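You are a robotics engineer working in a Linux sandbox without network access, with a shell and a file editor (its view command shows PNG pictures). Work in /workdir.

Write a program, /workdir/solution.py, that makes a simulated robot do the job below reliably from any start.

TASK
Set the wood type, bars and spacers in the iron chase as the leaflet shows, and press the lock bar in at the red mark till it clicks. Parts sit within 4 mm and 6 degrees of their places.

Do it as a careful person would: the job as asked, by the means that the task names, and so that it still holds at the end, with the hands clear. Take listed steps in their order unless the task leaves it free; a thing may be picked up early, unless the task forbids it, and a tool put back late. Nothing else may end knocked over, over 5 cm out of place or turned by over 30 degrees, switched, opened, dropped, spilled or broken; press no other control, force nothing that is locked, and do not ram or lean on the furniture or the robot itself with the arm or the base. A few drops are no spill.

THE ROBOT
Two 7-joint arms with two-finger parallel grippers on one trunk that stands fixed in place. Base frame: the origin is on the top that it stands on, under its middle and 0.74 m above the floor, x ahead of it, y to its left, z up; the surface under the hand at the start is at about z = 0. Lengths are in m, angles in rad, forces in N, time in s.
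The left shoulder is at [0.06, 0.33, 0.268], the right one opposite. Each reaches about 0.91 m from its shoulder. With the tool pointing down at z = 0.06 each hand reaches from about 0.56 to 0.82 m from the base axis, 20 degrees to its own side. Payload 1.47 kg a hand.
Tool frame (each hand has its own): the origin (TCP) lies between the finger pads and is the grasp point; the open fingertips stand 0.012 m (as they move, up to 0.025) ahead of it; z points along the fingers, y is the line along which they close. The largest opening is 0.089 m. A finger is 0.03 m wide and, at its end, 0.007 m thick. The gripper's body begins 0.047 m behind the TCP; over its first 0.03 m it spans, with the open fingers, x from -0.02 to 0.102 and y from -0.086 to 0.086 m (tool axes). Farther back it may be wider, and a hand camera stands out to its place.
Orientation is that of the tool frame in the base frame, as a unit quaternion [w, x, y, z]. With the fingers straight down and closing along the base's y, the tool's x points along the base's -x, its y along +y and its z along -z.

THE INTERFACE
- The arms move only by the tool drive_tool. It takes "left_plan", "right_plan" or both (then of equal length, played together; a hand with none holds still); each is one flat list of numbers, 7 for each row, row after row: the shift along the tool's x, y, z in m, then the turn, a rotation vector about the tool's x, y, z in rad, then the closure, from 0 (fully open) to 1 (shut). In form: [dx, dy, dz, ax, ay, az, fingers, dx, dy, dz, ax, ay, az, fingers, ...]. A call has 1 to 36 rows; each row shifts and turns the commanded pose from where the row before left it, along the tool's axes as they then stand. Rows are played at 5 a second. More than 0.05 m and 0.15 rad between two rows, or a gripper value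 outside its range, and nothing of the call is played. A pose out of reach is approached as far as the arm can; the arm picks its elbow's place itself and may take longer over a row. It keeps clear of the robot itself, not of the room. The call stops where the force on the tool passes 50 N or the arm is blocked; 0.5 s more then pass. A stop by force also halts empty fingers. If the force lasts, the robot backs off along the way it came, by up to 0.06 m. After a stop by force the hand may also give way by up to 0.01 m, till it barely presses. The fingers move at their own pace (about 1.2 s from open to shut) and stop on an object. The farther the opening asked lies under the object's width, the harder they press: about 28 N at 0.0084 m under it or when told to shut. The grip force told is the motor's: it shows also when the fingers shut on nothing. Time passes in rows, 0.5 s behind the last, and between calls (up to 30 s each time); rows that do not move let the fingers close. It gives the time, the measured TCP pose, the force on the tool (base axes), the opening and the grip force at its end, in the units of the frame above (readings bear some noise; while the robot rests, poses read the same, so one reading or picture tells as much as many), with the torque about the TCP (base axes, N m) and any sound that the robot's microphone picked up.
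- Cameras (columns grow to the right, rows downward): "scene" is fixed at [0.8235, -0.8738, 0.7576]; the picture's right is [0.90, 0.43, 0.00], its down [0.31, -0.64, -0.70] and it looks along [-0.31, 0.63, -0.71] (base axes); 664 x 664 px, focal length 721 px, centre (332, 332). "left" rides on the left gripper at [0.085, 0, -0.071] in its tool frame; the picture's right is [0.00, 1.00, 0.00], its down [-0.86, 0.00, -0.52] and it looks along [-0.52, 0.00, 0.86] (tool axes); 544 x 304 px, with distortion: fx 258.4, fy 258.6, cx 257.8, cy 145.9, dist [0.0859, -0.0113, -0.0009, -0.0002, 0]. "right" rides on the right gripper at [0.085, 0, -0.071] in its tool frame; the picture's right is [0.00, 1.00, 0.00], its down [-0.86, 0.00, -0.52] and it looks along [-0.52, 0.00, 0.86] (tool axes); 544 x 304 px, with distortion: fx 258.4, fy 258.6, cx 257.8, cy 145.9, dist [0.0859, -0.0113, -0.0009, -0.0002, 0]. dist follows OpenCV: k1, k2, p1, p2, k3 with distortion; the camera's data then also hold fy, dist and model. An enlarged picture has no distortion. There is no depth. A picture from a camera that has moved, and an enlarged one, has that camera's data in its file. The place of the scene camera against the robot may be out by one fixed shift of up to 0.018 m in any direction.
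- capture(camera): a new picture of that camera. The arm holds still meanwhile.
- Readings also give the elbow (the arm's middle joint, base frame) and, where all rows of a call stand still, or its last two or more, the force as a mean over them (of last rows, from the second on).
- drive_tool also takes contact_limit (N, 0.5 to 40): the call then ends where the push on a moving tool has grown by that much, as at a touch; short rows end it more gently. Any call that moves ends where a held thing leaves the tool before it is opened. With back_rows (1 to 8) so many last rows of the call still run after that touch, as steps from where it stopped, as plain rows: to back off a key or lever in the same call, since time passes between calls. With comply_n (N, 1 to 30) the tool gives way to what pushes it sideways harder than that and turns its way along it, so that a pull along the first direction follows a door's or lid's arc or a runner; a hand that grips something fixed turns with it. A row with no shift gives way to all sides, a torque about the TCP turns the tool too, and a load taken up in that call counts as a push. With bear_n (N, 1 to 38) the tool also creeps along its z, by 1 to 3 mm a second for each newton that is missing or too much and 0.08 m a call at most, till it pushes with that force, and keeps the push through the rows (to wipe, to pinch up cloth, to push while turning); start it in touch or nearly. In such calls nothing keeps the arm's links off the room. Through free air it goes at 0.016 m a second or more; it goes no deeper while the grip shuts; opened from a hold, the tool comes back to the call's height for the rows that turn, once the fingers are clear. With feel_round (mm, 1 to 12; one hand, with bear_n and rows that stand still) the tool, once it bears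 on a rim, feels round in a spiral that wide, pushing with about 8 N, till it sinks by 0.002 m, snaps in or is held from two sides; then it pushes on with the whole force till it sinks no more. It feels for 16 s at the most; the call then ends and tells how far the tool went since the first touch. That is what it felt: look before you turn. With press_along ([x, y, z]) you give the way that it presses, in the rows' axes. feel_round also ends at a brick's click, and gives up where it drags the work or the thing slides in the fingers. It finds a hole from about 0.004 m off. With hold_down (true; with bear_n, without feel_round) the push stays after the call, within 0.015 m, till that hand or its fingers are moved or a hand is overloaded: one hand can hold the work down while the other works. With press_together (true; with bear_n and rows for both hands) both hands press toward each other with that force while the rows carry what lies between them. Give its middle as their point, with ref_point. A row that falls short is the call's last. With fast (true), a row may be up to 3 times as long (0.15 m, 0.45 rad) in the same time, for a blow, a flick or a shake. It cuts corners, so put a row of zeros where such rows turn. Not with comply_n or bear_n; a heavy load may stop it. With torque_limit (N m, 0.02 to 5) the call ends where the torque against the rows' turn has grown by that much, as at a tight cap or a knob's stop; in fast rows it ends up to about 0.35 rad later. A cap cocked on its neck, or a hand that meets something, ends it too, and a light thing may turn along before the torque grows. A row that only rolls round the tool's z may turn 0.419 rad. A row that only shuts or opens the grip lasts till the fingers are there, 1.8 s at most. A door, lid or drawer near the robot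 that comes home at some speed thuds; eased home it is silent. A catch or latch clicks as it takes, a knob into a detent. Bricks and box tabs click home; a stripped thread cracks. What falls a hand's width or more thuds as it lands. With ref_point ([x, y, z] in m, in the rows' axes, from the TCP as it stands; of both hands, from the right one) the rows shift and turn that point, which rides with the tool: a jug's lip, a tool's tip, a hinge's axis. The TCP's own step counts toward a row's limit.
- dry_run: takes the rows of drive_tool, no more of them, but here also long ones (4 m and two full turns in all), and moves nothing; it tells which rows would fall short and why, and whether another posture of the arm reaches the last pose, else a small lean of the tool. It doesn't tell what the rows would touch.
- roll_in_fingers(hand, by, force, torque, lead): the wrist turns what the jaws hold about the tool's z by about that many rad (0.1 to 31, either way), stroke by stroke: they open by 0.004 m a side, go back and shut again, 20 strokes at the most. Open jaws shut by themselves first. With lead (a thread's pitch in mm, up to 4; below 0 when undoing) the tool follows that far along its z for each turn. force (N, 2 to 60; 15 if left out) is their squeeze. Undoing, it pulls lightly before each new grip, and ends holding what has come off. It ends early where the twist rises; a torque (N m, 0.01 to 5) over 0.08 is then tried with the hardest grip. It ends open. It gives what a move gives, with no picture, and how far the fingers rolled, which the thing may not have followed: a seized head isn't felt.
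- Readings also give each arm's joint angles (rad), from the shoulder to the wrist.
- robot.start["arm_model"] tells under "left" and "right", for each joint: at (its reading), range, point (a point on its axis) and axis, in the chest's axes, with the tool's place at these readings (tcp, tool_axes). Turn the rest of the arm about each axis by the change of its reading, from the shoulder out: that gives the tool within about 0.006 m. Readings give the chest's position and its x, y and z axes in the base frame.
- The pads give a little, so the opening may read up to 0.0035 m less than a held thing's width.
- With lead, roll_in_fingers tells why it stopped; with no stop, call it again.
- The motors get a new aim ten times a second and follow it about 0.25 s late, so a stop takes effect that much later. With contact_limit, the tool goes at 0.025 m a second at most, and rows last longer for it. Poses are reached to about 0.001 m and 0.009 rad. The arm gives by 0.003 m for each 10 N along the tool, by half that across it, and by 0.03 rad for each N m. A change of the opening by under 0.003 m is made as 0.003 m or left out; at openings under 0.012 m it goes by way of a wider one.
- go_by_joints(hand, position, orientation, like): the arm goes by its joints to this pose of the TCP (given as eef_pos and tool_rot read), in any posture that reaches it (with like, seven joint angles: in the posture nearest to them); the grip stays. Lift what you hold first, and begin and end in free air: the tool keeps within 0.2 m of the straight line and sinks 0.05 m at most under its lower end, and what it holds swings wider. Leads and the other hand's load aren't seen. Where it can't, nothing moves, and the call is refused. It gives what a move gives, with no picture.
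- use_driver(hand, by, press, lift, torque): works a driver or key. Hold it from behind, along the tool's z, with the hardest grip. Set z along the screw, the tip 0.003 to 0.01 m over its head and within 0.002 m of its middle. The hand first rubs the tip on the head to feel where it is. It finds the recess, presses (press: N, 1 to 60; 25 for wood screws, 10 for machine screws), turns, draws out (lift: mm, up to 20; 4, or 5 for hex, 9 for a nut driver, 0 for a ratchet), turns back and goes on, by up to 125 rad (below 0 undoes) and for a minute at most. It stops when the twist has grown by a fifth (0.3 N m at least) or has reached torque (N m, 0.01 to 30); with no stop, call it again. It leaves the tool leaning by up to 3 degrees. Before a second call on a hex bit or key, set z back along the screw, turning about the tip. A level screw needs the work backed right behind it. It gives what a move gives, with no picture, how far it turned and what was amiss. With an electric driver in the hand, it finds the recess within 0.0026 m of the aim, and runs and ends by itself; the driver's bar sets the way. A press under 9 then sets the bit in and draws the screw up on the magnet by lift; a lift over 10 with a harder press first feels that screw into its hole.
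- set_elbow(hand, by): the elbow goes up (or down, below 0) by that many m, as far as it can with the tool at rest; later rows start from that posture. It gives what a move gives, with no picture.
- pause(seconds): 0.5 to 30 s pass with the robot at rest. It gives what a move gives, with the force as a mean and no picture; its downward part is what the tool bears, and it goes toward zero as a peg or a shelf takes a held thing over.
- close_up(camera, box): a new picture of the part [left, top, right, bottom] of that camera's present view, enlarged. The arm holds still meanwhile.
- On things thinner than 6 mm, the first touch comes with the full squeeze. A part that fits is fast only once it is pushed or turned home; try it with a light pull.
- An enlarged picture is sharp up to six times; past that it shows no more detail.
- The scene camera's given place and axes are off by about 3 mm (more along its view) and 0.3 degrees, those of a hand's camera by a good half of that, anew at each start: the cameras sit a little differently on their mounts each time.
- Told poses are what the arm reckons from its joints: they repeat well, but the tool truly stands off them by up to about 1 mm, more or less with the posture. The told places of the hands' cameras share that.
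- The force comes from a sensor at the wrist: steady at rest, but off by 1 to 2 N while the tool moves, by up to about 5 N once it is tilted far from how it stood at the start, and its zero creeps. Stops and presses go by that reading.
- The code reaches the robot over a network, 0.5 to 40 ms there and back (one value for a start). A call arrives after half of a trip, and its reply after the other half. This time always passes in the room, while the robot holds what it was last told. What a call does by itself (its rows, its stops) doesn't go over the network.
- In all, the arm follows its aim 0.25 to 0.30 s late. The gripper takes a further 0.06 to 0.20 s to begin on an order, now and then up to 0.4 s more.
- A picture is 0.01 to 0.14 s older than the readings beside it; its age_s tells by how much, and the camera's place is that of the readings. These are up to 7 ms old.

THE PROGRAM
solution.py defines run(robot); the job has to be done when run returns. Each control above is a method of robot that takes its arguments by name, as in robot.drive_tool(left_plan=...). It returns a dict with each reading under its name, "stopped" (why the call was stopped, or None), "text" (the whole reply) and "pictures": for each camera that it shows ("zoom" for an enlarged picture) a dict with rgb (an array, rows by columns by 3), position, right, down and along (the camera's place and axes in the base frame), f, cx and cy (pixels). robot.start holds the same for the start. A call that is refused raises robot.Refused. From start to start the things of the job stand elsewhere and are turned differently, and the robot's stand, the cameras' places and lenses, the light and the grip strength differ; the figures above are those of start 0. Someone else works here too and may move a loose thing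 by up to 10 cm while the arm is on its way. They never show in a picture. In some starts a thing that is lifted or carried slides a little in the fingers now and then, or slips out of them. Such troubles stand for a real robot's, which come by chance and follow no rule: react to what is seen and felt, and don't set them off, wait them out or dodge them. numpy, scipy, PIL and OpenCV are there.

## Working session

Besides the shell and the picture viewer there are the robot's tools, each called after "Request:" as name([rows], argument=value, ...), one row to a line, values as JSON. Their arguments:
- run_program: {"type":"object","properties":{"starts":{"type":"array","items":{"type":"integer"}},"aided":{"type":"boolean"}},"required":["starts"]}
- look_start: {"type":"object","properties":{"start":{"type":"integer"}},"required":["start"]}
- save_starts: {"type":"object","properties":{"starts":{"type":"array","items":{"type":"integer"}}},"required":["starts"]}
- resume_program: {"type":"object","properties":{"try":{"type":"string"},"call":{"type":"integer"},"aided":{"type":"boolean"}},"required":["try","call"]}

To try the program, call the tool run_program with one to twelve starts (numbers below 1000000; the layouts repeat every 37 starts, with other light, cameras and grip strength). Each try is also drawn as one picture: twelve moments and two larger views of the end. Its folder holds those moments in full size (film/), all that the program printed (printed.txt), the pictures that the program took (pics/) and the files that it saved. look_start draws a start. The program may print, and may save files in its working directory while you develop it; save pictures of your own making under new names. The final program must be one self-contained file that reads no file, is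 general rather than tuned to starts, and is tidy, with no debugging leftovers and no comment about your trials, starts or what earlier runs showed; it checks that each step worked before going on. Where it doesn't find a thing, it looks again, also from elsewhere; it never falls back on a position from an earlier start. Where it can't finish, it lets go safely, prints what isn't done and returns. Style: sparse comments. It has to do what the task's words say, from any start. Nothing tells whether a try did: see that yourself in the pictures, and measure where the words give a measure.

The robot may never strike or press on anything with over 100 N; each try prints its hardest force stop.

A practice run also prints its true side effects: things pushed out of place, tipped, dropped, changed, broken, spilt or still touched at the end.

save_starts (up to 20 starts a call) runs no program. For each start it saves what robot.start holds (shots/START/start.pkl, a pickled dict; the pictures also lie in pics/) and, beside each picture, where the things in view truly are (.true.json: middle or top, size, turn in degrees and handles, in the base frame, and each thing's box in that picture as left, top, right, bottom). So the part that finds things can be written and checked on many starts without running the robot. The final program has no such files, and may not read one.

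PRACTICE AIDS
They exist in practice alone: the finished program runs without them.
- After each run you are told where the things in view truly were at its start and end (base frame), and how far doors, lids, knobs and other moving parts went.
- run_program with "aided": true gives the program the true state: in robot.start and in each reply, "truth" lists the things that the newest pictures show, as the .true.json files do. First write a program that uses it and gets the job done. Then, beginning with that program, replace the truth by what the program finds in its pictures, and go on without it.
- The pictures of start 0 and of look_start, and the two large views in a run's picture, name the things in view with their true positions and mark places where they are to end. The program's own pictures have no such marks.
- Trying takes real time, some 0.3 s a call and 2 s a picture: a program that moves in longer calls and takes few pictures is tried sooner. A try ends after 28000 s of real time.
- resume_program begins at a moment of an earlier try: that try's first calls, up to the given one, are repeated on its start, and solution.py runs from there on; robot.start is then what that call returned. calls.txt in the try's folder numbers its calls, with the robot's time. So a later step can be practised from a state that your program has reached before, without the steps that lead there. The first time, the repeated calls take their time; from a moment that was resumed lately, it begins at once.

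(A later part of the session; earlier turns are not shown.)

```bash
cd /workdir; cat src/80_job.py
```

```text
# ---------------------------------------------------------------- the forme

FORME = (["bar"], ["spacer", *"NEPO", "spacer"], ["bar"], [*"OIDUTS"], ["bar"], ["lock"])
GAP = 0.4 * MM


class Slot:
    """A part's place in the chase's frame."""

    def __init__(self, kind, x, y, row, last):
        self.kind, self.row, self.last, self.T = kind, row, last, pose([x, y, kind.half[2]])

    @property
    def solids(self):
        return moved(self.T, self.kind.solids)

    def touches(self, other):
        return other is not self and clearance(self.solids, other.solids) < MM


def lay_out():
    slots, back = [], HALF_DEPTH - MM
    for row, names in enumerate(FORME):
        kinds = [KINDS[name] for name in names]
        left = -(sum(kind.size[0] + GAP for kind in kinds) - GAP) / 2
        for i, kind in enumerate(kinds):
            slots.append(Slot(kind, left + kind.half[0], back - kind.half[1], row, i == len(kinds) - 1))
            left += kind.size[0] + GAP
        back -= kinds[0].size[1] + GAP
    return slots


SLOTS = lay_out()
LOCK = SLOTS[-1]


def letting_go(slot, grip_pose, width):
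    """How high over the floor and how far short of its place a part has to be let go, for the fingers' sake."""
    solids = [FLOOR, *WALLS] + solids_of(SLOTS[:SLOTS.index(slot)])
    hand = moved(slot.T @ grip_pose, finger_boxes(width) + finger_boxes(width + 4 * MM))
    room = slot.T[1, 3] - slot.kind.half[1] + HALF_DEPTH - FINGER_THIN - 3 * MM
    shorts = [short for short in np.arange(11, 20, 2) * MM if short < room] or [0]
    for drop, short in product(np.arange(0.5, 5.6, 0.5) * MM, shorts):
        if clearance(moved(pose([MM, -short, drop]), hand), solids) > 0.9 * MM:
            return drop, short
    return None


@lru_cache(None)
def grip_depth(slot):
    """The deepest grip with which the part can be put on the floor, else a shallow one."""
    for depth in np.array([12, 10, 9, 8, 7]) * MM:
        grip = setting_grip(slot.kind, depth, 1)
        plan = letting_go(slot, grip.T, grip.width)
        if plan and plan[0] < 1.1 * MM and depth < slot.kind.half[2] + 2 * MM:
            return depth
    return 6 * MM


# ---------------------------------------------------------------- the job

BOARD_PLACES = [(x, 0.015, 0) for x in (0.32, 0.17, -0.17, -0.32)]
OUTER_PLACES = [(-0.45, 0.03, 0), (0.43, 0, 0), (0.3, -0.17, 0), (0.1, -0.2, 0), (-0.1, -0.2, 0), (-0.27, -0.13, 0),
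                (-0.3, 0.17, 0)]
CHASE_PLACES = [(0, 0, 0), (0, 0, 0.03)]
BACK, LEFT, FRONT, RIGHT = np.arange(4) * np.pi / 2
OVER_BARS, OVER_TYPE = 18.5 * MM, 24.5 * MM
DROP, TRIES = 4 * MM, 25


class Job:
    def __init__(self, robot):
        self.robot, self.bench = robot, Bench(robot)
        self.arm, self.width, self.widened, self.locked = self.bench.arm, 0.0, None, False
        self.tries, self.pushes, self.failures = Counter(), Counter(), 0

    def park_other_hand(self):
        other = Arm(self.robot, "left")
        high = shifted(other.aim, (0.42 - other.aim[2, 3]) * UP)
        other.line(high, high, pose(np.r_[other.shoulder[:2] + (0.27, 0.03), 0.42], high[:3, :3]))

    def error(self, slot, T):
        """How far a pose is off the slot: along x, y and z of the chase, and turned."""
        local = inverse(self.bench.chase @ slot.T) @ T
        ways = 1 + slot.kind.two_way
        return np.r_[local[:3, 3], wrap(ways * heading_of(local)) / ways]

    def hemming(self, slot):
        """The slots next to this one that come later in the forme, but are filled already."""
        return [other for other in SLOTS[SLOTS.index(slot):] if other in self.bench.set and slot.touches(other)]

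    # ------------------------------------------------------------ taking

    def seek(self, slot):
        """The part for the slot or one that has to go first, seen just now, with the pictures that show it."""
        bench = self.bench

        def candidates():
            return [part for part in bench.loose if part.kind is slot.kind or bench.in_chase(part)]

        def merit(part):
            urgency = bench.in_chase(part) + bench.on_forme(part) + 0.5 * (part.kind is slot.kind)
            return (urgency + min(part.score, 0.65) + 0.05 * bool(self.direct(part, slot)) - 0.2 * part.toppled
                    - 0.05 * np.linalg.norm(part.place - bench.chase[:3, 3]))

        inner = [*apply(bench.room, BOARD_PLACES), *apply(bench.chase, CHASE_PLACES)]
        places = [place for group in (inner, apply(bench.room, OUTER_PLACES))
                  for place in sorted(group, key=lambda place: np.linalg.norm((place - self.arm.aim[:3, 3])[:2]))]
        search = [(place, spin) for spin in (0, np.pi / 2) for place in places]
        for _ in range(len(search) + 6):
            if not candidates():
                if not search:
                    break
                if len(search) == len(places):
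                    bench.misses.clear()
                bench.look_round(*search.pop(0))
                continue
            old = max(candidates(), key=merit)
            pictures = bench.look_closely(old)
            for part in candidates():
                if np.linalg.norm(part.place - old.place) < 0.02:
                    return part, pictures
        raise Hopeless(f"no {slot.kind.name} was found")

    def touch_top(self, part):
        """Sets the shut fingers on a part; tells how much higher than thought its top is, or None without room."""
        bench, arm = self.bench, self.arm
        above, length = part.place + 0.1 * UP, part.T[:3, part.kind.half.argmax()]
        top = above + (tip_ahead(0) - min(entry(above, -UP, solid) for solid in part.solids)) * UP
        for spin in np.array([0, 180, 90, -90]) * DEG:
            tool = pose(top, pointing_down(bench.nearer(np.arctan2(length[1], length[0])) + spin))
            if arm.posture(tool) is not None and clearance(moved(tool, hand_boxes(0)), bench.solids(but=part)) > MM:
                arm.fingers(0)
                bench.travel(shifted(tool, 0.016 * UP))
                if not arm.creep(shifted(tool, -7 * MM * UP), 0.8 * MM, 3.0):
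                    raise Trouble(f"the {part.kind.name} is no longer where it was")
                return arm.measured[2, 3] - top[2]
        return None

    def feel_spacer(self, part):
        """Tells by its height whether a spacer stands right; in pictures it looks much the same on its side."""
        if not part.flat or abs(part.T[2, 1]) > 0.5 or (excess := self.touch_top(part)) is None:
            return False
        self.arm.rise(0.02)
        half, middle = part.kind.half, np.abs(part.T[2, :3]) @ part.kind.half
        base = pose(part.place - middle * UP, np.arctan2(-part.T[0, 1], part.T[1, 1]) * UP)
        on_side = 2 * middle + excess > half[0] + half[2]
        part.T = shifted(base @ ON_SIDE, half[0] * UP) if on_side else shifted(base, half[2] * UP)
        return not on_side

    def direct(self, part, slot):
        """A grip with which the part can go straight into the slot: (turn of the part, grip, opening) or None."""
        bench, options = self.bench, []
        if part.toppled or part.kind is not slot.kind:
            return None
        for flip, side in product((np.eye(4), HALF_TURN)[:1 + part.kind.two_way], (1, -1)):
            grip = setting_grip(part.kind, grip_depth(slot), side)
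            if self.arm.posture(bench.chase @ slot.T @ grip.T) is None:
                continue
            tool = part.T @ flip @ grip.T
            if opening := best_opening(bench, part, tool, grip.width):
                spin = abs(wrap(heading_of(tool) - heading_of(self.arm.aim)))
                options.append((opening / MM - spin + side, flip, grip, opening))
        return max(options, key=lambda option: option[0])[1:] if options else None

    def pick(self, part, grip, opening, pictures):
        bench, arm, kind = self.bench, self.arm, part.kind
        arm.asked = opening
        bench.travel(backed(part.T @ grip.approach, HOVER))
        picture = bench.shoot(corners_of(part.solids, 12 * MM))
        others = near(part.place, bench.solids(but=part), 0.11)
        pictures, kept = ([picture], FLAT) if part.flat else ([picture] + pictures, FREE)
        T = fit(kind.shape, part.T, pictures, (2.5, 2, 1.5, 1, 1), others, kept)
        bench.misses.append(part.place)
        if judge(kind, T, [picture], others) < 0.4 or apart(T, part.T)[0] > 6 * MM:
            raise Trouble(f"the {kind.name} is no longer where it was")
        part.T, tool = T, T @ grip.approach
        arm.line(backed(tool, 0.75 * HOVER))
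        if arm.creep(tool):
            arm.line(backed(tool, HOVER), step=0.01)
            raise Trouble(f"the fingers met something at the {kind.name}")
        before = arm.measured
        arm.fingers(grip.width - 12 * MM)
        widest = grip.width if np.allclose(grip.approach, grip.T) else np.linalg.norm(kind.size[:2])
        if not grip.width - 5 * MM < arm.opening < widest + 2.5 * MM:
            arm.fingers(opening)
            arm.line(backed(tool, HOVER), step=0.01)
            raise Trouble(f"the fingers missed the {kind.name}")
        bench.misses.pop()
        bench.loose.remove(part)
        bench.held, self.width = Part(kind, inverse(grip.T)), grip.width
        bench.held.T[[0, 2], 3] = (inverse(before) @ T)[[0, 2], 3]
        arm.line(shifted(tool, 8 * MM * UP), shifted(backed(tool, 0.01), 0.02 * UP), step=0.008)
        self.check_hold()

    @property
    def holding(self):
        return self.bench.held and self.arm.opening > self.width - 7 * MM

    def check_hold(self):
        if not self.holding:
            raise Trouble(f"the {self.bench.held.kind.name} slipped from the fingers")

    def see_held(self):
        """Measures how far the part has slid down in the fingers, and whether it still sits square."""
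        bench, held = self.bench, self.bench.held
        self.check_hold()
        picture = bench.shoot()
        kept = np.kron(np.eye(2), picture.tool[:3, :3].T)[[0, 3, 4]]
        tries = []
        for slide in np.array([0, 2.5, 5, 7.5]) * MM:
            T = picture.tool @ shifted(held.T, slide * UP)
            T = fit(held.kind.shape, T, [picture], (1.5, 1, 0.8, 0.6, 0.6), held=kept)
            tries.append((judge(held.kind, T, [picture]) - slide / 0.08, inverse(picture.tool) @ T))
        held.score, T = max(tries, key=lambda x: x[0])
        if T[2, 3] - held.place[2] > 1.5 * MM:
            held.T = shifted(held.T, (T[2, 3] - held.place[2] - 0.5 * MM) * UP)
        return picture

    def release(self):
        """Opens a little and draws the hand back; returns the part as it was let go."""
        bench, arm = self.bench, self.arm
        part = Part(bench.held.kind, arm.measured @ bench.held.T)
        arm.fingers(max(self.width, arm.opening) + 4 * MM)
        bench.held = None
        # A finger that is under the part has to be drawn out level.
        arm.line(arm.aim @ pose([0, -0.013 * arm.aim[2, 1], -0.025]), step=0.008)
        return part

    # ------------------------------------------------------------ taking anew

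    def stage_for(self, kind, grip, width, up):
        """A pose on the free table for a part held so, with this axis of it upward."""
        bench = self.bench
        solids = bench.solids()
        things = [solid for solid in solids if solid[1][0] < 0.5]
        axis = np.cross(up, UP)
        lying = turn((unit(axis) if axis.any() else X_AXIS) * np.arccos(up[2]))
        spins = (0, 180) if kind.long else (0, 180, 90, -90, 45, -45, 135, -135)
        options = []
        for (x, y), spin in product(STAGES, spins):
            T = bench.room @ pose([x, y, np.abs(up) @ kind.half - 14 * MM], turn(spin * DEG * UP) @ lying)
            tool = T @ grip
            if (clearance(moved(T, kind.solids), things) > 0.035
                    and clearance(moved(shifted(tool, DROP * UP), hand_boxes(width + 4 * MM)), solids) > MM
                    and (q := self.arm.posture(tool)) is not None):
                options.append((abs(q[4]) + 3 * max(0, 0.6 - q[5]) + 0.3 * abs(q[6]) + abs(q[3] - 2), T))
        return min(options, key=lambda option: option[0])[1] if options else None

    def move_aside(self, part, pictures):
        """Carries a part to the free table, turning it nearer to upright if it is not and that can be done."""
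        options = []
        for cost, grip in rough_grips(part):
            fingers = corners_of(moved(grip.T, finger_boxes(grip.width)))
            ups = [up for up in np.r_[np.eye(3), -np.eye(3)] if abs(up @ grip.T[:3, 1]) < 0.1]
            for up in ups + TIPPED if part.kind.long and part.toppled else ups:
                # With the fingers in the way, the part has to be let go above the table.
                height, steepness = np.abs(up) @ part.kind.half, -up @ grip.T[:3, 2]
                drop = max(1.5 * MM - (fingers @ up).min() - height, 0)
                if steepness > 0.45 and drop < DROP and height < 0.03 and up[2] > part.T[2, 2] - 0.5:
                    options.append((cost - 20 * up[2] - 2 * np.log(steepness) + 0.4 * (drop + height) / MM, grip, up))
        for _, grip, up in sorted(options, key=lambda option: option[0]):
            opening = best_opening(self.bench, part, part.T @ grip.approach, grip.width)
            stage = self.stage_for(part.kind, grip.T, grip.width, up) if opening else None
            if stage is not None:
                self.pick(part, grip, opening, pictures)
                self.put_down(stage)
                return True
        return False

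    def put_down(self, stage):
        bench, arm = self.bench, self.arm
        tool = stage @ inverse(bench.held.T)
        bench.travel(shifted(tool, 0.02 * UP))
        self.check_hold()
        arm.creep(shifted(tool, -6 * MM * UP), 2 * MM, 3.0)
        self.check_hold()
        bench.loose.append(Part(self.release().kind, stage))

    def put_back(self):
        """Lays what the hand holds on the free table."""
        held = self.bench.held
        upward = (self.arm.aim @ held.T)[2, :3]
        up = np.sign(upward) * (np.abs(upward) == np.abs(upward).max())
        stage = self.stage_for(held.kind, inverse(held.T), self.width, up)
        if stage is None:
            raise Trouble(f"there is no room to put the {held.kind.name} down")
        self.put_down(stage)

    def dislodge(self, part):
        """Moves a part that the fingers cannot get round into the open, by a push or with their tips on its top."""
        bench, arm = self.bench, self.arm
        ways = ways_out(bench, part)
        if not ways:
            raise Trouble(f"the {part.kind.name} has no way out")
        pushes = [(way, tool) for way in ways if (tool := pushing_pose(bench, part, way)) is not None]
        options = pushes[:2] + [(ways[0], None)]
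        way, tool = options[self.tries["dislodging"] % len(options)]
        self.tries["dislodging"] += 1
        if tool is not None:
            arm.fingers(0)
            bench.travel(shifted(tool, 0.035 * UP))
            if not arm.creep(tool):
                arm.creep(shifted(tool, way), 2 * MM, 5.0)
        elif self.touch_top(part) is not None:
            arm.line(shifted(arm.aim, way), step=2 * MM, bear_n=3)
        else:
            raise Trouble(f"the {part.kind.name} cannot be taken")
        arm.rise(0.03)
        part.T = shifted(part.T, way)

    # ------------------------------------------------------------ setting

    def gap(self, slot):
        """The middle of the gap that the set parts leave at a slot, as x and y from the slot."""
        def beside(side):
            return [self.error(other, part.T)[0] for other, part in self.bench.set.items()
                    if other.row == slot.row and other.touches(slot) and side * (other.T[0, 3] - slot.T[0, 3]) > 0]

        return sum((beside(side) or [0.6 * MM * side])[0] for side in (-1, 1)) / 2, -0.7 * MM

    def lower(self, slot):
        """Brings the held part down into the chase, against the part or wall on its left, and lets it go."""
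        bench, arm, kind = self.bench, self.arm, slot.kind

        def tool(x, y, z, pitch=0.0):
            return bench.chase @ shifted(slot.T, [x, y, z]) @ pose(rotation=-pitch * Y_AXIS) @ inverse(bench.held.T)

        def offset():
            return self.error(slot, arm.measured @ bench.held.T)[:3]

        def slide(x, y, z, pitch=0.0, play=0.3 * MM):
            goal, force = tool(x, y, z, pitch), arm.read("contact_force")
            way = unit(goal[:3, 3] - arm.aim[:3, 3])
            touched = arm.creep(goal, 0.8 * MM, 3.0) or (force - arm.read("contact_force")) @ way > 1.3
            self.check_hold()
            return (offset() - play * way @ bench.chase[:3, :3])[:2] if touched else (x, y)

        def sink(x, y, z, pitch=0.0):
            for limit in (4.0, 6.0):
                touched = arm.creep(tool(x, y, z, pitch), 2 * MM, limit)
                self.check_hold()
                if not touched or offset()[2] < max(z + 3 * MM, 8 * MM):
                    return offset()[2] + 0.8 * MM if touched else z
            raise Trouble(f"the {kind.name} met something in the chase")

        bench.travel(tool(3 * MM, -13 * MM * (slot is not LOCK), 0.03))
        picture = self.see_held()
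        if not bench.shows_chase([picture], bench.chase, moved(picture.tool, bench.held.solids)):
            raise Trouble("the chase is no longer where it was")
        plan = letting_go(slot, inverse(bench.held.T), self.width)
        if bench.held.score < 0.4 or plan is None:
            raise Trouble(f"the {kind.name} has slid in the fingers")
        drop, short = plan
        x, y, over_rim = 3 * MM, -short if short else -2.5 * MM, RIM + 1.5 * MM
        if hemmed := self.hemming(slot):
            (x, y), self.widened = self.gap(slot), None
            drop = OVER_TYPE - kind.half[2] - bench.held.place[2] + tip_ahead(self.width)
        arm.line(tool(x, y, 0.026))
        if kind.long:
            x, pitch = 2 * MM, 2.5 * DEG
            if not short:
                _, y = slide(x, 0.6 * MM, sink(x, y, over_rim))
            x, _ = slide(-2.2 * MM, y, sink(x, y, RIM + 0.5 * MM, pitch), pitch, 0.8 * MM)
            x = max(x, -1.2 * MM)
            sink(x, y, max(RIM - 2.5 * MM, drop))
            sink(x, y, drop)
        elif hemmed:
            sink(x, y, drop)
        elif slot.last:
            x, _ = slide(-1.5 * MM, y, sink(x, y, over_rim), play=0.6 * MM)
            sink(x, y, drop)
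        else:
            slide(-0.6 * MM, y, sink(x, y, drop))
        part = self.release()
        part.T = pose(np.r_[part.place[:2], bench.chase[2, 3] + kind.half[2]], heading_of(part.T) * UP)
        bench.set[slot] = part

    def push(self, slot, toward, beyond=MM):
        """Pushes a set part till it stops or is that far beyond its slot; tells whether the fingers had room."""
        bench, arm, part = self.bench, self.arm, self.bench.set[slot]
        frame = bench.chase @ pose(rotation=toward * UP)
        place = apply(inverse(frame), part.place)
        way = apply(inverse(frame) @ bench.chase, slot.T[:3, 3])[1] + beyond - place[1]
        others = moved(inverse(frame), bench.solids(but=part))
        heading = np.round(heading_of(inverse(frame) @ arm.aim) / np.pi) * np.pi
        high, over = part.kind.size[2] - FINGER_STEP + 1.6 * MM, OVER_BARS if part.kind.letter else RIM + 1.2 * MM
        # (turn of the tool, opening, height of the tips): with the fingers' flat, with their edges, with one finger
        styles = [(90, 0.06, 4 * MM) if part.kind.long else (0, 0, high), (90, 0, 5.5 * MM), (0, 0.033, high),
                  (0, 0.042, high), (0, 0, over), (0, 0.062, over)]
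        half = part.kind.half[int(toward in (BACK, FRONT))]
        for (spin, opening, tips), aside, flip in product(styles, np.array([0, 3, -3, 6, -6, 9, -9]) * MM, (0, np.pi)):
            behind = half + (FINGER_HALF_WIDTH if spin else opening / 2 + FINGER_THIN)
            touch = pose([place[0] + aside, place[1] - behind, tips + tip_ahead(opening)],
                         pointing_down(heading + spin * DEG + flip))
            start, end = shifted(touch, -1.8 * MM * Y_AXIS), shifted(touch, way * Y_AXIS)
            nearly = shifted(touch, max(way - beyond - 2.5 * MM, -1.8 * MM) * Y_AXIS)
            fingers = moved(start, hand_boxes(opening)) + moved(nearly, hand_boxes(opening))
            if clearance(fingers, others) > 0.9 * MM and arm.posture(frame @ start) is not None:
                break
        else:
            return False
        arm.fingers(opening)
        bench.travel(frame @ shifted(start, (0.031 - tips) * UP))
        if not arm.creep(frame @ start, 2 * MM):
            arm.creep(frame @ end, 1.5 * MM)
            reached = apply(inverse(frame), arm.measured[:3, 3])[1] - touch[1, 3]
            part.T = pose(apply(frame, place + max(reached, 0) * Y_AXIS), bench.chase[:3, :3])
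            arm.line(shifted(arm.aim, -2 * MM * frame[:3, 1]))
        arm.rise(0.03)
        return True

    def widen(self, slot):
        """Pushes the parts that hem an empty slot in away from it."""
        for other in self.hemming(slot):
            toward = RIGHT if other.row == slot.row else FRONT
            if other.kind.long:
                # The fingers cannot get at a bar from the gap, so they push it with a letter of the row.
                row = [mate for mate in self.bench.set if mate.row == slot.row and mate.kind.letter]
                other = min(row, key=lambda mate: abs(mate.T[0, 3] - slot.T[0, 3] / 2), default=other)
            self.push(other, toward, 3.5 * MM)
        self.widened = slot
        self.inspect()

    def inspect(self):
        """Measures the set parts anew; those that are not seated near their places count as loose again."""
        bench = self.bench
        pictures = bench.view_chase()
        if not bench.follow_chase(pictures):
            pictures = bench.find_chase_again()
        for slot, part in list(bench.set.items()):
            if not (self.seen_in(slot, pictures) and self.pushable(slot, part)):
                bench.loose.append(bench.set.pop(slot))

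    def seen_in(self, slot, pictures):
        """Fits a set part to the pictures; tells whether they show it."""
        bench = self.bench
        kind, part = slot.kind, bench.set[slot]
        if any(bench.on_forme(other) and clearance(other.solids, part.solids) < 0.012 for other in bench.loose):
            return True
        others = near(part.place, bench.fixed + solids_of(x for x in bench.set.values() if x is not part), 0.11)
        for reaches in ((2, 1.5, 1, 0.8, 0.8), (5, 4, 3, 2, 1.5, 1, 0.8, 0.8)):
            T = fit(kind.top, part.T, pictures, reaches, others, LEVEL if slot is LOCK else FLAT)
            part.score = judge(kind, T, pictures, others, kind.top)
            if part.score > 0.65:
                break
            # Later parts hide the edges of the low ones, whose colour then has to do.
            if self.hemming(slot) and not kind.letter and colouring(kind, part.T, pictures, others) > 0.6:
                return True
        part.T = T
        # A narrow gap in a row looks much like an I, but has no wood at its ends.
        wood = colouring(kind, T, pictures, others, kind.margins) if kind.letter else 1
        return part.score > 0.45 and part.score + wood > 1

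    def pushable(self, slot, part):
        """Whether the part stands on the floor of the chase where pushing brings it into the slot."""
        x, y, z, angle = self.error(slot, part.T)
        return (part.kind is slot.kind and tilt_of(part.T) < 3 * DEG and abs(z) < (7 if slot is LOCK else 2) * MM
                and -4 * MM < x < 9 * MM and -0.03 < y < 5 * MM and abs(angle) < 12 * DEG)

    def wanted_push(self, slot):
        x, y, _, angle = self.error(slot, self.bench.set[slot].T)
        if slot is LOCK or self.pushes[slot] >= 4:
            return None
        if x > (2.5 * MM if slot.last else 0.9 * MM) and not slot.kind.long and y > -1.2 * MM:
            return LEFT
        return BACK if y < -1.2 * MM or abs(angle) > 4 * DEG else None

    def fill(self, slot):
        """Takes the next step toward getting a part into the slot."""
        bench = self.bench
        part, pictures = self.seek(slot)
        sure = part.kind.name != "spacer" or self.feel_spacer(part)
        if sure and self.pushable(slot, part):
            bench.loose.remove(part)
            bench.set[slot] = part
        elif not (way := sure and self.direct(part, slot)):
            nearest = sorted(bench.loose, key=lambda other: clearance(other.solids, part.solids))
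            if not any(self.move_aside(other, pictures) for other in nearest[:4]
                       if clearance(other.solids, part.solids) < 0.04):
                self.dislodge(part)
        elif self.hemming(slot) and self.widened is not slot:
            self.widen(slot)
        else:
            flip, grip, opening = way
            part.T = part.T @ flip
            self.pick(part, grip, opening, pictures)
            # A bar is a little higher than it is wide, so the opening tells if it lay on its side.
            if part.kind.name == "bar" and self.arm.opening > part.kind.size[1:].mean() and self.tries[slot] < 12:
                self.put_back()
                bench.loose[-1].T = bench.loose[-1].T @ pose(rotation=np.pi / 2 * X_AXIS)
                return self.move_aside(bench.loose[-1], [])
            self.lower(slot)
            self.pushes.clear()
            if self.hemming(slot):
                self.inspect()

    def press(self):
        """Presses on the lock bar's red rib, harder and harder till it clicks."""
        bench, arm = self.bench, self.arm
        bench.loose.clear()
        self.inspect()
        if len(bench.set) < len(SLOTS):
            return
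        clicks = arm.clicks
        if self.touch_top(bench.set[LOCK]) is not None:
            for force in (10, 18, 25, 32, 38):
                if arm.clicks == clicks:
                    arm.play([arm.aim] * 10, bear_n=force)
            if arm.clicks == clicks:
                arm.creep(shifted(arm.aim, -0.025 * UP), 0.7 * MM, 40.0)
            arm.rise(0.04)
        self.locked = arm.clicks > clicks
        if not self.locked:
            raise Trouble("the lock bar did not click")

    # ------------------------------------------------------------ the whole

    def step(self):
        for slot in SLOTS:
            if slot not in self.bench.set:
                return self.attempt(slot, self.fill, slot)
            if (toward := self.wanted_push(slot)) is not None:
                self.pushes[slot] += 1
                if self.push(slot, toward):
                    return self.inspect()
        self.attempt("pressing", self.press)

    def attempt(self, name, action, *arguments):
        self.tries[name] += 1
        if self.tries[name] > TRIES:
            raise Hopeless("a step failed again and again")
        action(*arguments)

    def recover(self):
        """Gets the hand free and empty after a step that went wrong, and looks at what came of it."""
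        bench, arm = self.bench, self.arm
        where = apply(arm.measured, [0, 0, 0.02])
        if where[2] < 0.08:
            arm.rise(0.03)
        if self.holding:
            self.put_back()
        bench.held = None
        bench.look_round(np.r_[where[:2], bench.chase[2, 3]], self.failures % 2 * np.pi / 2)
        if bench.near_chase(where, 0.06):
            self.inspect()

    def work(self):
        action = self.step
        while not self.locked:
            try:
                action()
                action = self.step
            except (Trouble, self.robot.Refused, ValueError, cv2.error) as reason:
                print(f"Setback: {reason}.")
                self.failures += 1
                if self.failures > 2.5 * TRIES:
                    raise Hopeless("too many steps failed")
                action = self.recover

    def leave(self):
        """Empties the hand and takes it up, clear of the work."""
        arm = self.arm
        with suppress(Trouble, self.robot.Refused):
            if self.holding:
                self.put_back()
        arm.line(shifted(arm.aim, max(0.2 - arm.aim[2, 3], 0) * UP))

    def left_undone(self):
        errors = {slot: self.error(slot, part.T) for slot, part in self.bench.set.items()}
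        undone = [f"the {slot.kind.name} (part {i}) is not in its place" for i, slot in enumerate(SLOTS, 1)
                  if slot not in errors or np.hypot(*errors[slot][:2]) > 4 * MM or abs(errors[slot][3]) > 6 * DEG]
        return undone + ["the lock bar has not clicked"] * (not self.locked)


def run(robot):
    job = Job(robot)
    try:
        job.park_other_hand()
        job.bench.find_chase()
        for place in apply(job.bench.room, BOARD_PLACES):
            job.bench.look_round(place)
        job.bench.surveyed = True
        job.work()
        job.inspect()
    except Exception as reason:
        print(f"Stopped: {reason}.")
    job.leave()
    undone = job.left_undone()
    print("Not done: " + "; ".join(undone) + "." if undone else "The forme is set and the lock bar has clicked.")
```

```bash
cd /workdir; cat src/50_find.py src/55_hunt.py
```

```text
# ---------------------------------------------------------------- finding things

CELL = 2 * MM
HALF_TURN = pose(rotation=np.pi * UP)
ON_SIDE, ON_END = pose(rotation=np.pi / 2 * Y_AXIS), pose(rotation=np.pi / 2 * X_AXIS)
ROLLED = {"spacer": [ON_SIDE], "lock": [pose([0, side * 6.5 * MM, 0], side * np.pi / 2 * X_AXIS) for side in (-1, 1)]}


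class Part:
    def __init__(self, kind, T, score=1.0):
        self.kind, self.T, self.score = kind, T, score

    @property
    def place(self):
        return self.T[:3, 3]

    @property
    def solids(self):
        return moved(self.T, self.kind.solids)

    @property
    def flat(self):
        return np.abs(self.T[2, :3]).max() > 0.99999

    @property
    def toppled(self):
        return tilt_of(self.T) > 35 * DEG

    @property
    def credit(self):
        """The score, less for poses that are seldom met: on a side, and more so on end."""
        return self.score - 0.08 * self.toppled - 0.12 * (abs(self.T[2, 1]) > 0.9)


def solids_of(parts):
    return [solid for part in parts for solid in part.solids]


def stencil_axes(reach, angle, cell=CELL):
    """The x and y, in mm, of a square stencil's cells in a frame turned by the angle."""
    y, x = np.mgrid[-reach:reach + 1, -reach:reach + 1] * cell / MM
    return x * np.cos(angle) + y * np.sin(angle), y * np.cos(angle) - x * np.sin(angle)


def within(x, y, half_x, half_y):
    return ramp(np.abs(x), half_x + 1, half_x - 1) * ramp(np.abs(y), half_y + 1, half_y - 1)


def contrast(plus, minus):
    return plus / plus.sum() - minus / minus.sum()


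def stencil(name, angle):
    """The kernels, one a layer, that answer to a thing seen from above."""
    if name in TYPE:
        x, y = stencil_axes(16, angle)
        ink = KINDS[name].inks(x * MM, y * MM)
        return [contrast(ink, within(x, y, KINDS[name].half[0] / MM + 3, 25.5) * (1 - ink))]
    if name in ("spacer", "spacer's end"):
        x, y = stencil_axes(14, angle)
        half = np.array((10.5, 22.5) if name == "spacer" else (11.5, 9.3))
        down, right = np.gradient(within(x, y, *half))
        total, inside = np.hypot(down, right).sum(), within(x, y, *half - 4.5)
        return [down / total, right / total, -0.7 * inside / inside.sum()]
    if name == "chase":
        x, y = stencil_axes(32, angle, 2.5 * CELL)
        body, mark = within(x, y, 89, 95), within(x, y + 88, 40, 6)
        frame, surround = body - within(x, y, 75, 81), within(x, y, 105, 111) - within(x, y, 93, 99)
        return [contrast(frame, surround), 0.5 * mark / mark.sum()]
    length, width = {"bar": (74, 8), "lock": (40, 6)}[name]
    x, y = stencil_axes(max(length, width) // 2 + 8, angle)
    ends = within(x, y, length + 9, width) - within(x, y, length + 2, width)
    flanks = within(x, y, length, width + 10) - within(x, y, length, width + 4)
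    return [contrast(within(x, y, length, width), ends / ends.sum() + flanks / flanks.sum())]


@lru_cache(None)
def stencils(names, step):
    labels = [(name, angle * DEG) for name in names
              for angle in range(0, 360 if name in ("P", "E", "T", "U", "chase") else 180, step)]
    return labels, np.array([stencil(*label) for label in labels], np.float32)


class Ground:
    """A picture laid out on a level plane round a point."""

    def __init__(self, picture, middle, radius, wanted, cell=CELL):
        ticks = np.arange(-radius, radius, cell)
        x, y = np.meshgrid(middle[0] + ticks, middle[1] + ticks)
        points = np.dstack([x, y, np.full_like(x, middle[2])])
        seen = picture.shows(points)
        crop = (ndimage.find_objects(seen.astype(np.uint8)) or [np.s_[:2, :2]])[0]
        self.picture, self.points, self.seen, self.cell = picture, points[crop], seen[crop], cell
        self.wanted = self.seen & wanted(self.points)
        self.blur = 0.4 * cell * picture.f / np.linalg.norm(middle - picture.origin)

    def layer(self, name, width=0.0):
        values = self.picture.read(cv2.GaussianBlur(self.picture.layers[name], (0, 0), self.blur), self.points)
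        return ndimage.gaussian_filter(values * self.seen, width / self.cell)

    def search(self, names, step, layers, allowed, least):
        """The local best matches of the things' stencils as (score, name, pose), the best first."""
        labels, kernels = stencils(tuple(names), step)
        reach = kernels.shape[-1] // 2
        padded = np.pad(np.array(layers, np.float32), ((0, 0), (reach, reach), (reach, reach)))
        windows = np.lib.stride_tricks.sliding_window_view(padded, kernels.shape[1:])[0]
        best, which = np.zeros(self.seen.shape), np.zeros(self.seen.shape, int)
        cells = np.argwhere(allowed & self.wanted)
        for first in range(0, len(cells), 300):
            at = tuple(cells[first:first + 300].T)
            scores = windows[at].reshape(len(at[0]), -1) @ kernels.reshape(len(labels), -1).T
            best[at], which[at] = scores.max(1), scores.argmax(1)
        tops = zip(*np.nonzero((best > least) & (best == ndimage.maximum_filter(best, 9))))
        found = [(best[at], labels[which[at]][0], pose(self.points[at], labels[which[at]][1] * UP)) for at in tops]
        return sorted(found, key=lambda seed: -seed[0])

    def seeds(self):
        layer = self.layer
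        slope = np.array(np.gradient(layer("sheen"))) * ndimage.binary_erosion(self.seen)
        slope /= np.hypot(np.hypot(*slope), 0.05)
        inked = (layer("amber", 12 * MM) > 0.02) & (layer("ink", 8 * MM) > 0.15)
        pale = [*slope, np.hypot(*slope)], layer("pale", 6 * MM) > 0.8, 0.3
        seeds = (self.search(TYPE, 10, [layer("ink")], inked, 0.4)
                 + self.search(["bar"], 3, [layer("brown")], layer("brown", 3 * MM) > 0.6, 0.45)
                 + self.search(["lock"], 5, [layer("red")], layer("red", 2 * MM) > 0.5, 0.45)
                 + self.search(["spacer"], 6, *pale)[:5])
        for score, _, top in self.search(["spacer's end"], 10, *pale)[:2]:
            ray = self.picture.origin - top[:3, 3]
            seeds.append((score - 0.5, "spacer", shifted(top, ray * 25 * MM / ray[2]) @ ON_END))
        return seeds


def likeness(kind, T, pictures, others):
    """How well the pictures show this letter's face at the pose; None if the face is turned away."""
    points, scores = apply(T, kind.grid), []
    for picture in pictures:
        keep = picture.shows(points) & ~hidden(points, picture.origin, others)
        if keep.mean() > 0.7 and unit(picture.origin - T[:3, 3]) @ T[:3, 2] > 0.35:
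            red, inked = picture.read(picture.values, points[keep])[:, 0], kind.inked[keep]
            ink = ramp(red / np.percentile(red, 25), 2.3, 1.1)
            scores.append(np.mean((ink - ink.mean()) * (inked - inked.mean())) / (ink.std() * inked.std() + 0.003))
    return np.mean(scores) if scores else None


def colouring(kind, T, pictures, others, surface=None):
    """The share of the part's faces in view that have its colour."""
    points, normals = surface or kind.skin[:2]
    points, normals, values = apply(T, points), normals @ T[:3, :3].T, [np.zeros(1)]
    for picture in pictures:
        keep = (np.sum(unit(picture.origin - points) * normals, 1) > 0.3) & picture.shows(points)
        keep[keep] = ~hidden(points[keep], picture.origin, moved(T, kind.shape.solids) + others)
        if keep.any():
            values.append(picture.read(picture.layers[kind.material], points[keep]))
    return np.concatenate(values).mean() if len(values) > 1 else 0.5


def judge(kind, T, pictures, others=(), shape=None):
    """A score from 0 to 1 for the claim that such a part lies at the pose."""
    others, shape = near(T[:3, 3], others, 0.11), shape or kind.shape
    share, count = support(shape, T, pictures, others)
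    looks = likeness(kind, T, pictures, others) if kind.letter else None
    looks = colouring(kind, T, pictures, others) if looks is None else looks
    return min(share, looks + 0.1) * min(1.0, count / (0.3 * len(shape.points)))


def read_letter(kind, T, pictures, others):
    """Which letter the block at the pose is and which way round, judged in the picture that shows it best."""
    def sharpness(picture):
        ray = picture.origin - T[:3, 3]
        return picture.shows(apply(T, kind.grid)).mean() ** 4 * picture.f * (ray @ T[:3, 2]) / (ray @ ray)

    best = [max(pictures, key=sharpness)]
    seen = fit(kind.shape, T, best, (1.5, 1), others)
    claims = [(KINDS[name], flip) for name in TYPE for flip in (np.eye(4), HALF_TURN)[:1 if KINDS[name].two_way else 2]]
    claims.sort(key=lambda claim: -(likeness(claim[0], seen @ claim[1], best, others) or 0))
    scores = [likeness(kind, fit(kind.shape, seen @ flip, best, (1.5, 1), others), best, others) or 0
              for kind, flip in claims[:3]]
    kind, flip = claims[np.argmax(scores)]
    return kind, T @ flip


def showing(kind, T, pictures):
    return [picture for picture in pictures if picture.shows(apply(T, kind.shape.points)).mean() > 0.3]


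def settle(kind, T, pictures, others, reaches=(4, 3, 2, 1.5, 1)):
    """Refines a guess, reading a letter anew, and scores it."""
    others = near(T[:3, 3], others, 0.11)
    T = fit(kind.shape, T, pictures, reaches, others)
    if kind.letter and likeness(kind, T, pictures, others) is not None:
        kind, T = read_letter(kind, T, pictures, others)
        T = fit(kind.shape, T, pictures, (1.5, 1, 1), others)
    return Part(kind, T, judge(kind, T, pictures, others))


def grow(kind, top, picture, pictures, others):
    """Makes a part of a seed, whose height one picture leaves open."""
    T = shifted(top, -(np.abs(top[2, :3]) @ kind.half) * UP)
    heights = T[2, 3] + np.arange(-12, 13, 4) * MM
    T = fit(kind.shape, T, [picture], (5, 4, 3), near(top[:3, 3], others, 0.11), LEVEL)
    pictures, ray = showing(kind, T, pictures), unit(T[:3, 3] - picture.origin)
    if not pictures:
        return Part(kind, T, 0.0)
    tries = [shifted(T, ray * (height - T[2, 3]) / ray[2]) for height in heights]
    T = max(tries, key=lambda T: support(kind.shape, T, pictures, reach=2.5)[0])
    return settle(kind, T, pictures, others)


def laid_flat(part, picture, pictures, fixed):
    """The part lying flat on what is under it, or None if the pictures do not bear that out."""
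    T, kind, ray = part.T, part.kind, unit(part.place - picture.origin)
    axis = np.abs(T[2, :3]).argmax()
    up, rise = T[:3, axis] * np.sign(T[2, axis]), ground_under(part.place, fixed) + kind.half[axis] - T[2, 3]
    if abs(rise) > (6 if len(pictures) > 1 else 20) * MM or up[2] < np.cos(14 * DEG):
        return None
    T = pose(part.place + ray * rise / ray[2], turn(unit(np.cross(up, UP)) * np.arccos(min(up[2], 1))) @ T[:3, :3])
    T = fit(kind.shape, T, pictures, (3, 2, 1.5, 1, 1), near(part.place, fixed, 0.11), FLAT)
    flat = Part(kind, T, judge(kind, T, pictures, fixed))
    return flat if flat.score > max(part.score - 0.18, 0.45) and clearance(flat.solids, fixed) > -2.5 * MM else None


def resting(part, picture, pictures, fixed, others):
    """The part as it rests on what is known, or None if it cannot lie there."""
    if part.score < 0.45 or clearance(part.solids, fixed) < -5 * MM:
        return None
    flat = laid_flat(part, picture, showing(part.kind, part.T, pictures), fixed)
    borne = clearance(part.solids, [solid for solid in fixed if solid[0][2, 2] > 0.99] + others) < 5 * MM
    # Grain and paint on the board look much like a spacer's edges, so a spacer has to be plain to see.
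    if part.kind.name == "spacer":
        leaning = borne and abs(part.T[2, 1]) < 0.9
        return flat if flat and flat.score > 0.7 else part if leaning and part.score > 0.85 else None
    return flat or (part if borne else None)


def find_parts(pictures, middle, radius, fixed, wanted):
    """The parts that the pictures show lying more or less flat round a point, apart from the fixed solids."""
    parts = []
    seeds = [(seed, picture) for picture in pictures for seed in Ground(picture, middle, radius, wanted).seeds()]
    seeds.sort(key=lambda x: (x[0][1] == "spacer", -x[0][0]))
    for (_, name, top), picture in seeds:
        known = solids_of(part for part in parts if part.score > 0.68)
        if near(top[:3, 3] - 5 * MM * UP, known + fixed, 3 * MM):
            continue
        part = grow(KINDS[name], top, picture, pictures, fixed + known)
        ways = ROLLED.get(name, []) if part.score < 0.8 else []
        claims = [part] + [grow(part.kind, top @ way, picture, pictures, fixed + known) for way in ways]
        claims = filter(None, (resting(claim, picture, pictures, fixed, known) for claim in claims))
        part = max(claims, key=lambda claim: claim.credit, default=None)
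        rivals = [other for other in parts if part and clearance(part.solids, other.solids) < -4 * MM]
        if part and all(part.credit > other.credit for other in rivals):
            parts = [other for other in parts if other not in rivals] + [part]
    return parts


# ---------------------------------------------------------------- finding what has tumbled

class Comparison:
    """A picture beside what the known things alone would show: how much of a material, and how much black."""

    def __init__(self, picture, material, scenery, parts):
        self.picture, rays, self.stacks = picture, picture.rays, {}
        self.seen = np.dstack([picture.layers[material], picture.layers["iron"]])
        self.depth, self.known = np.ones(rays.shape[:2], np.float32), np.zeros_like(self.seen)
        things = [(solid, stuff, None) for stuff, solids in scenery.items() for solid in solids]
        for solid, stuff, part in things + [(part.solids[0], part.kind.material, part) for part in parts]:
            corners = picture.pixels(apply(solid[0], CORNERS * solid[1]))[:, ::-1].clip(0, 9999).astype(int)
            crop = tuple(map(slice, corners.min(0), corners.max(0) + 2)) if part else np.s_[:, :]
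            depth, colour = entry(picture.origin, rays[crop], solid), (stuff == material, stuff == "iron")
            nearer = depth < self.depth[crop]
            if part and part.kind.letter:
                x, y, z = apply(inverse(part.T), picture.origin + depth[nearer, None] * rays[crop][nearer]).T
                ink = part.kind.inks(x, y) * (z > part.kind.half[2] - 3 * MM)
                colour = np.c_[colour[0] * (1 - ink), ink]
            self.depth[crop][nearer], self.known[crop][nearer] = depth[nearer], colour

    def blurred(self, layer, width):
        return cv2.GaussianBlur(layer, (0, 0), width * self.picture.f / np.median(self.depth))

    def surprises(self):
        """Places where much more of the material is seen than is known, as (how much, point behind it)."""
        excess = np.maximum(self.seen - cv2.dilate(self.known, np.ones((3, 3))), 0)[..., 0] * self.picture.free
        excess = self.blurred(excess, 6 * MM)
        peaks = (excess > 0.22) & (excess == cv2.dilate(excess, np.ones((31, 31))))
        return zip(excess[peaks], self.picture.origin + self.depth[peaks, None] * self.picture.rays[peaks])

    def gain(self, points, normals, ink, faces, blur):
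        """How much better the picture is explained with each set of surface points, each face being lit evenly."""
        if blur not in self.stacks:
            seen, mask = self.blurred(self.seen, blur), self.seen[..., 0] + 1e-4
            amiss = np.sum((seen - self.blurred(self.known, blur)) ** 2, 2)
            depth = cv2.dilate(self.depth, np.ones((3, 3))) * np.pad(self.picture.free[1:-1, 1:-1], 1)
            light = np.log(self.picture.values[..., 0] / 128)
            light = self.blurred(light * mask, blur / 2) / self.blurred(mask, blur / 2)
            self.stacks[blur] = np.dstack([seen, amiss, depth, light])
        rays = self.picture.origin.astype(np.float32) - points
        distance = np.sqrt(np.einsum("npi,npi->np", rays, rays))
        material, black, amiss, depth, light = np.moveaxis(self.picture.read(self.stacks[blur], points), -1, 0)
        area = np.maximum(np.einsum("npi,npi->np", rays, normals), 0) / distance * (distance < depth + 2 * MM)
        weight, total, squares = ((area * material * light ** power) @ faces for power in range(3))
        uneven = np.sum(squares - total ** 2 / (weight + 1e-3), 1)
        return np.sum(area * (amiss - (material + ink - 1) ** 2 - (black - ink) ** 2), 1) - 6 * uneven


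class Search:
    """Finds the poses, lying anyhow near a point, in which a part explains the pictures best."""

    def __init__(self, kind, point, comparisons, solids):
        self.kind, self.point, self.comparisons = kind, point, comparisons
        points, normals, areas = kind.skin
        if kind.letter:
            fine = skin(kind.solids[0], 2.3 * MM)
            sides, face = normals[:, 2] < 1, fine[1][:, 2] == 1
            points, normals, areas = (np.r_[a[sides], b[face]] for a, b in zip(kind.skin, fine))
            points[:, 2] -= (normals[:, 2] == 1) * 3 * MM * (1 - kind.inks(*points.T[:2]))
        self.points, self.areas, self.on_top = points.astype(np.float32), areas / (4 * MM) ** 2, normals[:, 2] == 1
        self.normals = (normals * self.areas[:, None]).astype(np.float32)
        self.faces = np.c_[normals > 0, normals < 0].astype(np.float32)
        self.faces[:, 2] *= not kind.letter
        self.corner, ticks = point[:2] - 0.14, np.arange(0, 0.28, CELL)
        above = np.dstack([*np.meshgrid(*(self.corner[:, None] + ticks)), np.full((len(ticks),) * 2, 0.1)])
        ground = 0.1 - np.min([entry(above, -UP, solid) for solid in near(point, solids, 0.15)], 0)
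        self.ground = cv2.erode(ground.astype(np.float32), np.ones((3, 3)))

    def merit(self, turns, places, blur=MM):
        R, areas = turns.astype(np.float32).transpose(0, 2, 1), self.areas
        at, normals = self.points @ R + places[:, None].astype(np.float32), self.normals @ R
        ink = self.on_top * self.kind.inks(*self.points.T[:2], 3 * blur) if self.kind.letter else 0
        gap = (at[..., 2] - sample(self.ground, (at[..., :2] - self.corner) / CELL)) / MM
        sunk, afloat, lying = np.maximum(-gap - 1, 0) @ areas, np.maximum(gap.min(1) - 3, 0), np.exp(-gap ** 2) @ areas
        gain = sum(each.gain(at, normals, ink, self.faces, blur) for each in self.comparisons)
        return 2 * gain / len(self.comparisons) - 0.5 * sunk - 2 * afloat + 0.2 * lying

    def merit_of(self, T):
        return self.merit(T[None, :3, :3], T[None, :3, 3])[0]

    def best(self):
        rng, count, cube = np.random.default_rng(0), 3000, Rotation.create_group("O")
        level = Rotation.from_rotvec(np.outer(rng.uniform(0, 7, count), UP)) * cube[rng.integers(24, size=count)]
        leans = Rotation.from_rotvec(rng.normal(size=(count, 3)) * rng.choice([0, 0.3], (count, 1)))
        turns = (leans * level).as_matrix()
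        toward = unit(np.mean([each.picture.origin for each in self.comparisons], 0) - self.point)
        places = self.point + np.outer(rng.uniform(5, 35, count) * MM, toward) + rng.normal(size=(count, 3)) * 7 * MM
        scores = self.merit(turns, places, 3 * MM)
        for kept, spread, blur in [(80, 1, 3)] * 8 + [(40, 0.6, 2)] * 8 + [(16, 0.35, 1)] * 8 + [(8, 0.15, 1)] * 5:
            brood = 800 // kept
            parents = np.repeat(np.argsort(-scores)[:kept], brood)
            steps = rng.normal(size=(800, 6)) * rng.uniform(0, spread, (800, 1))
            steps[::brood] = 0
            turns = Rotation.from_rotvec(0.27 * steps[:, :3]).as_matrix() @ turns[parents]
            places = places[parents] + 4 * MM * steps[:, 3:]
            scores = self.merit(turns, places, blur * MM)
            best = scores.reshape(kept, brood).argmax(1) + np.arange(0, 800, brood)
            turns, places, scores = turns[best], places[best], scores[best]
            # Of poses that are turned alike only the best is bred on.
            y, z = turns[..., 1], turns[..., 2]
            scores -= 1000 * np.any((z @ z.T > 0.96) & (np.abs(y @ y.T) > 0.96) & (scores > scores[:, None]), 1)
        return [pose(places[i], turns[i]) for i in np.flatnonzero(scores > max(0.7 * scores.max(), 25))]


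def hunt(kind, pictures, scenery, parts, wanted):
    """Looks for a part lying anyhow where the pictures show more of its material than the known things have."""
    comparisons = [Comparison(picture, kind.material, scenery, parts) for picture in pictures]
    solids = [solid for group in scenery.values() for solid in group] + solids_of(parts)
    points, found = [], []
    for _, point in sorted((x for each in comparisons for x in each.surprises()), key=lambda x: -x[0]):
        if len(points) < 3 and wanted(point) and all(np.linalg.norm(point - other) > 0.035 for other in points):
            points.append(point)
    for search in (Search(kind, point, comparisons, solids) for point in points):
        for T in search.best():
            views, others = showing(kind, T, pictures), near(T[:3, 3], solids, 0.11)
            if not views:
                continue
            if not kind.letter and T[2, 2] < 0:
                T = T @ ON_SIDE @ ON_SIDE
            T = fit(kind.shape, T, views, (2, 1.5, 1, 1), others)
            part = Part(kind, T, judge(kind, T, views, others))
            if not part.toppled:
                part = settle(kind, T, views, others, ())
            part = laid_flat(part, views[0], views, solids) or part
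            if part.score > 0.45 and clearance(part.solids, solids) > -5 * MM:
                found.append((part.score + 0.15 * part.flat + search.merit_of(part.T) / 80, part))
    return max(found, key=lambda x: x[0])[1] if found else None
```

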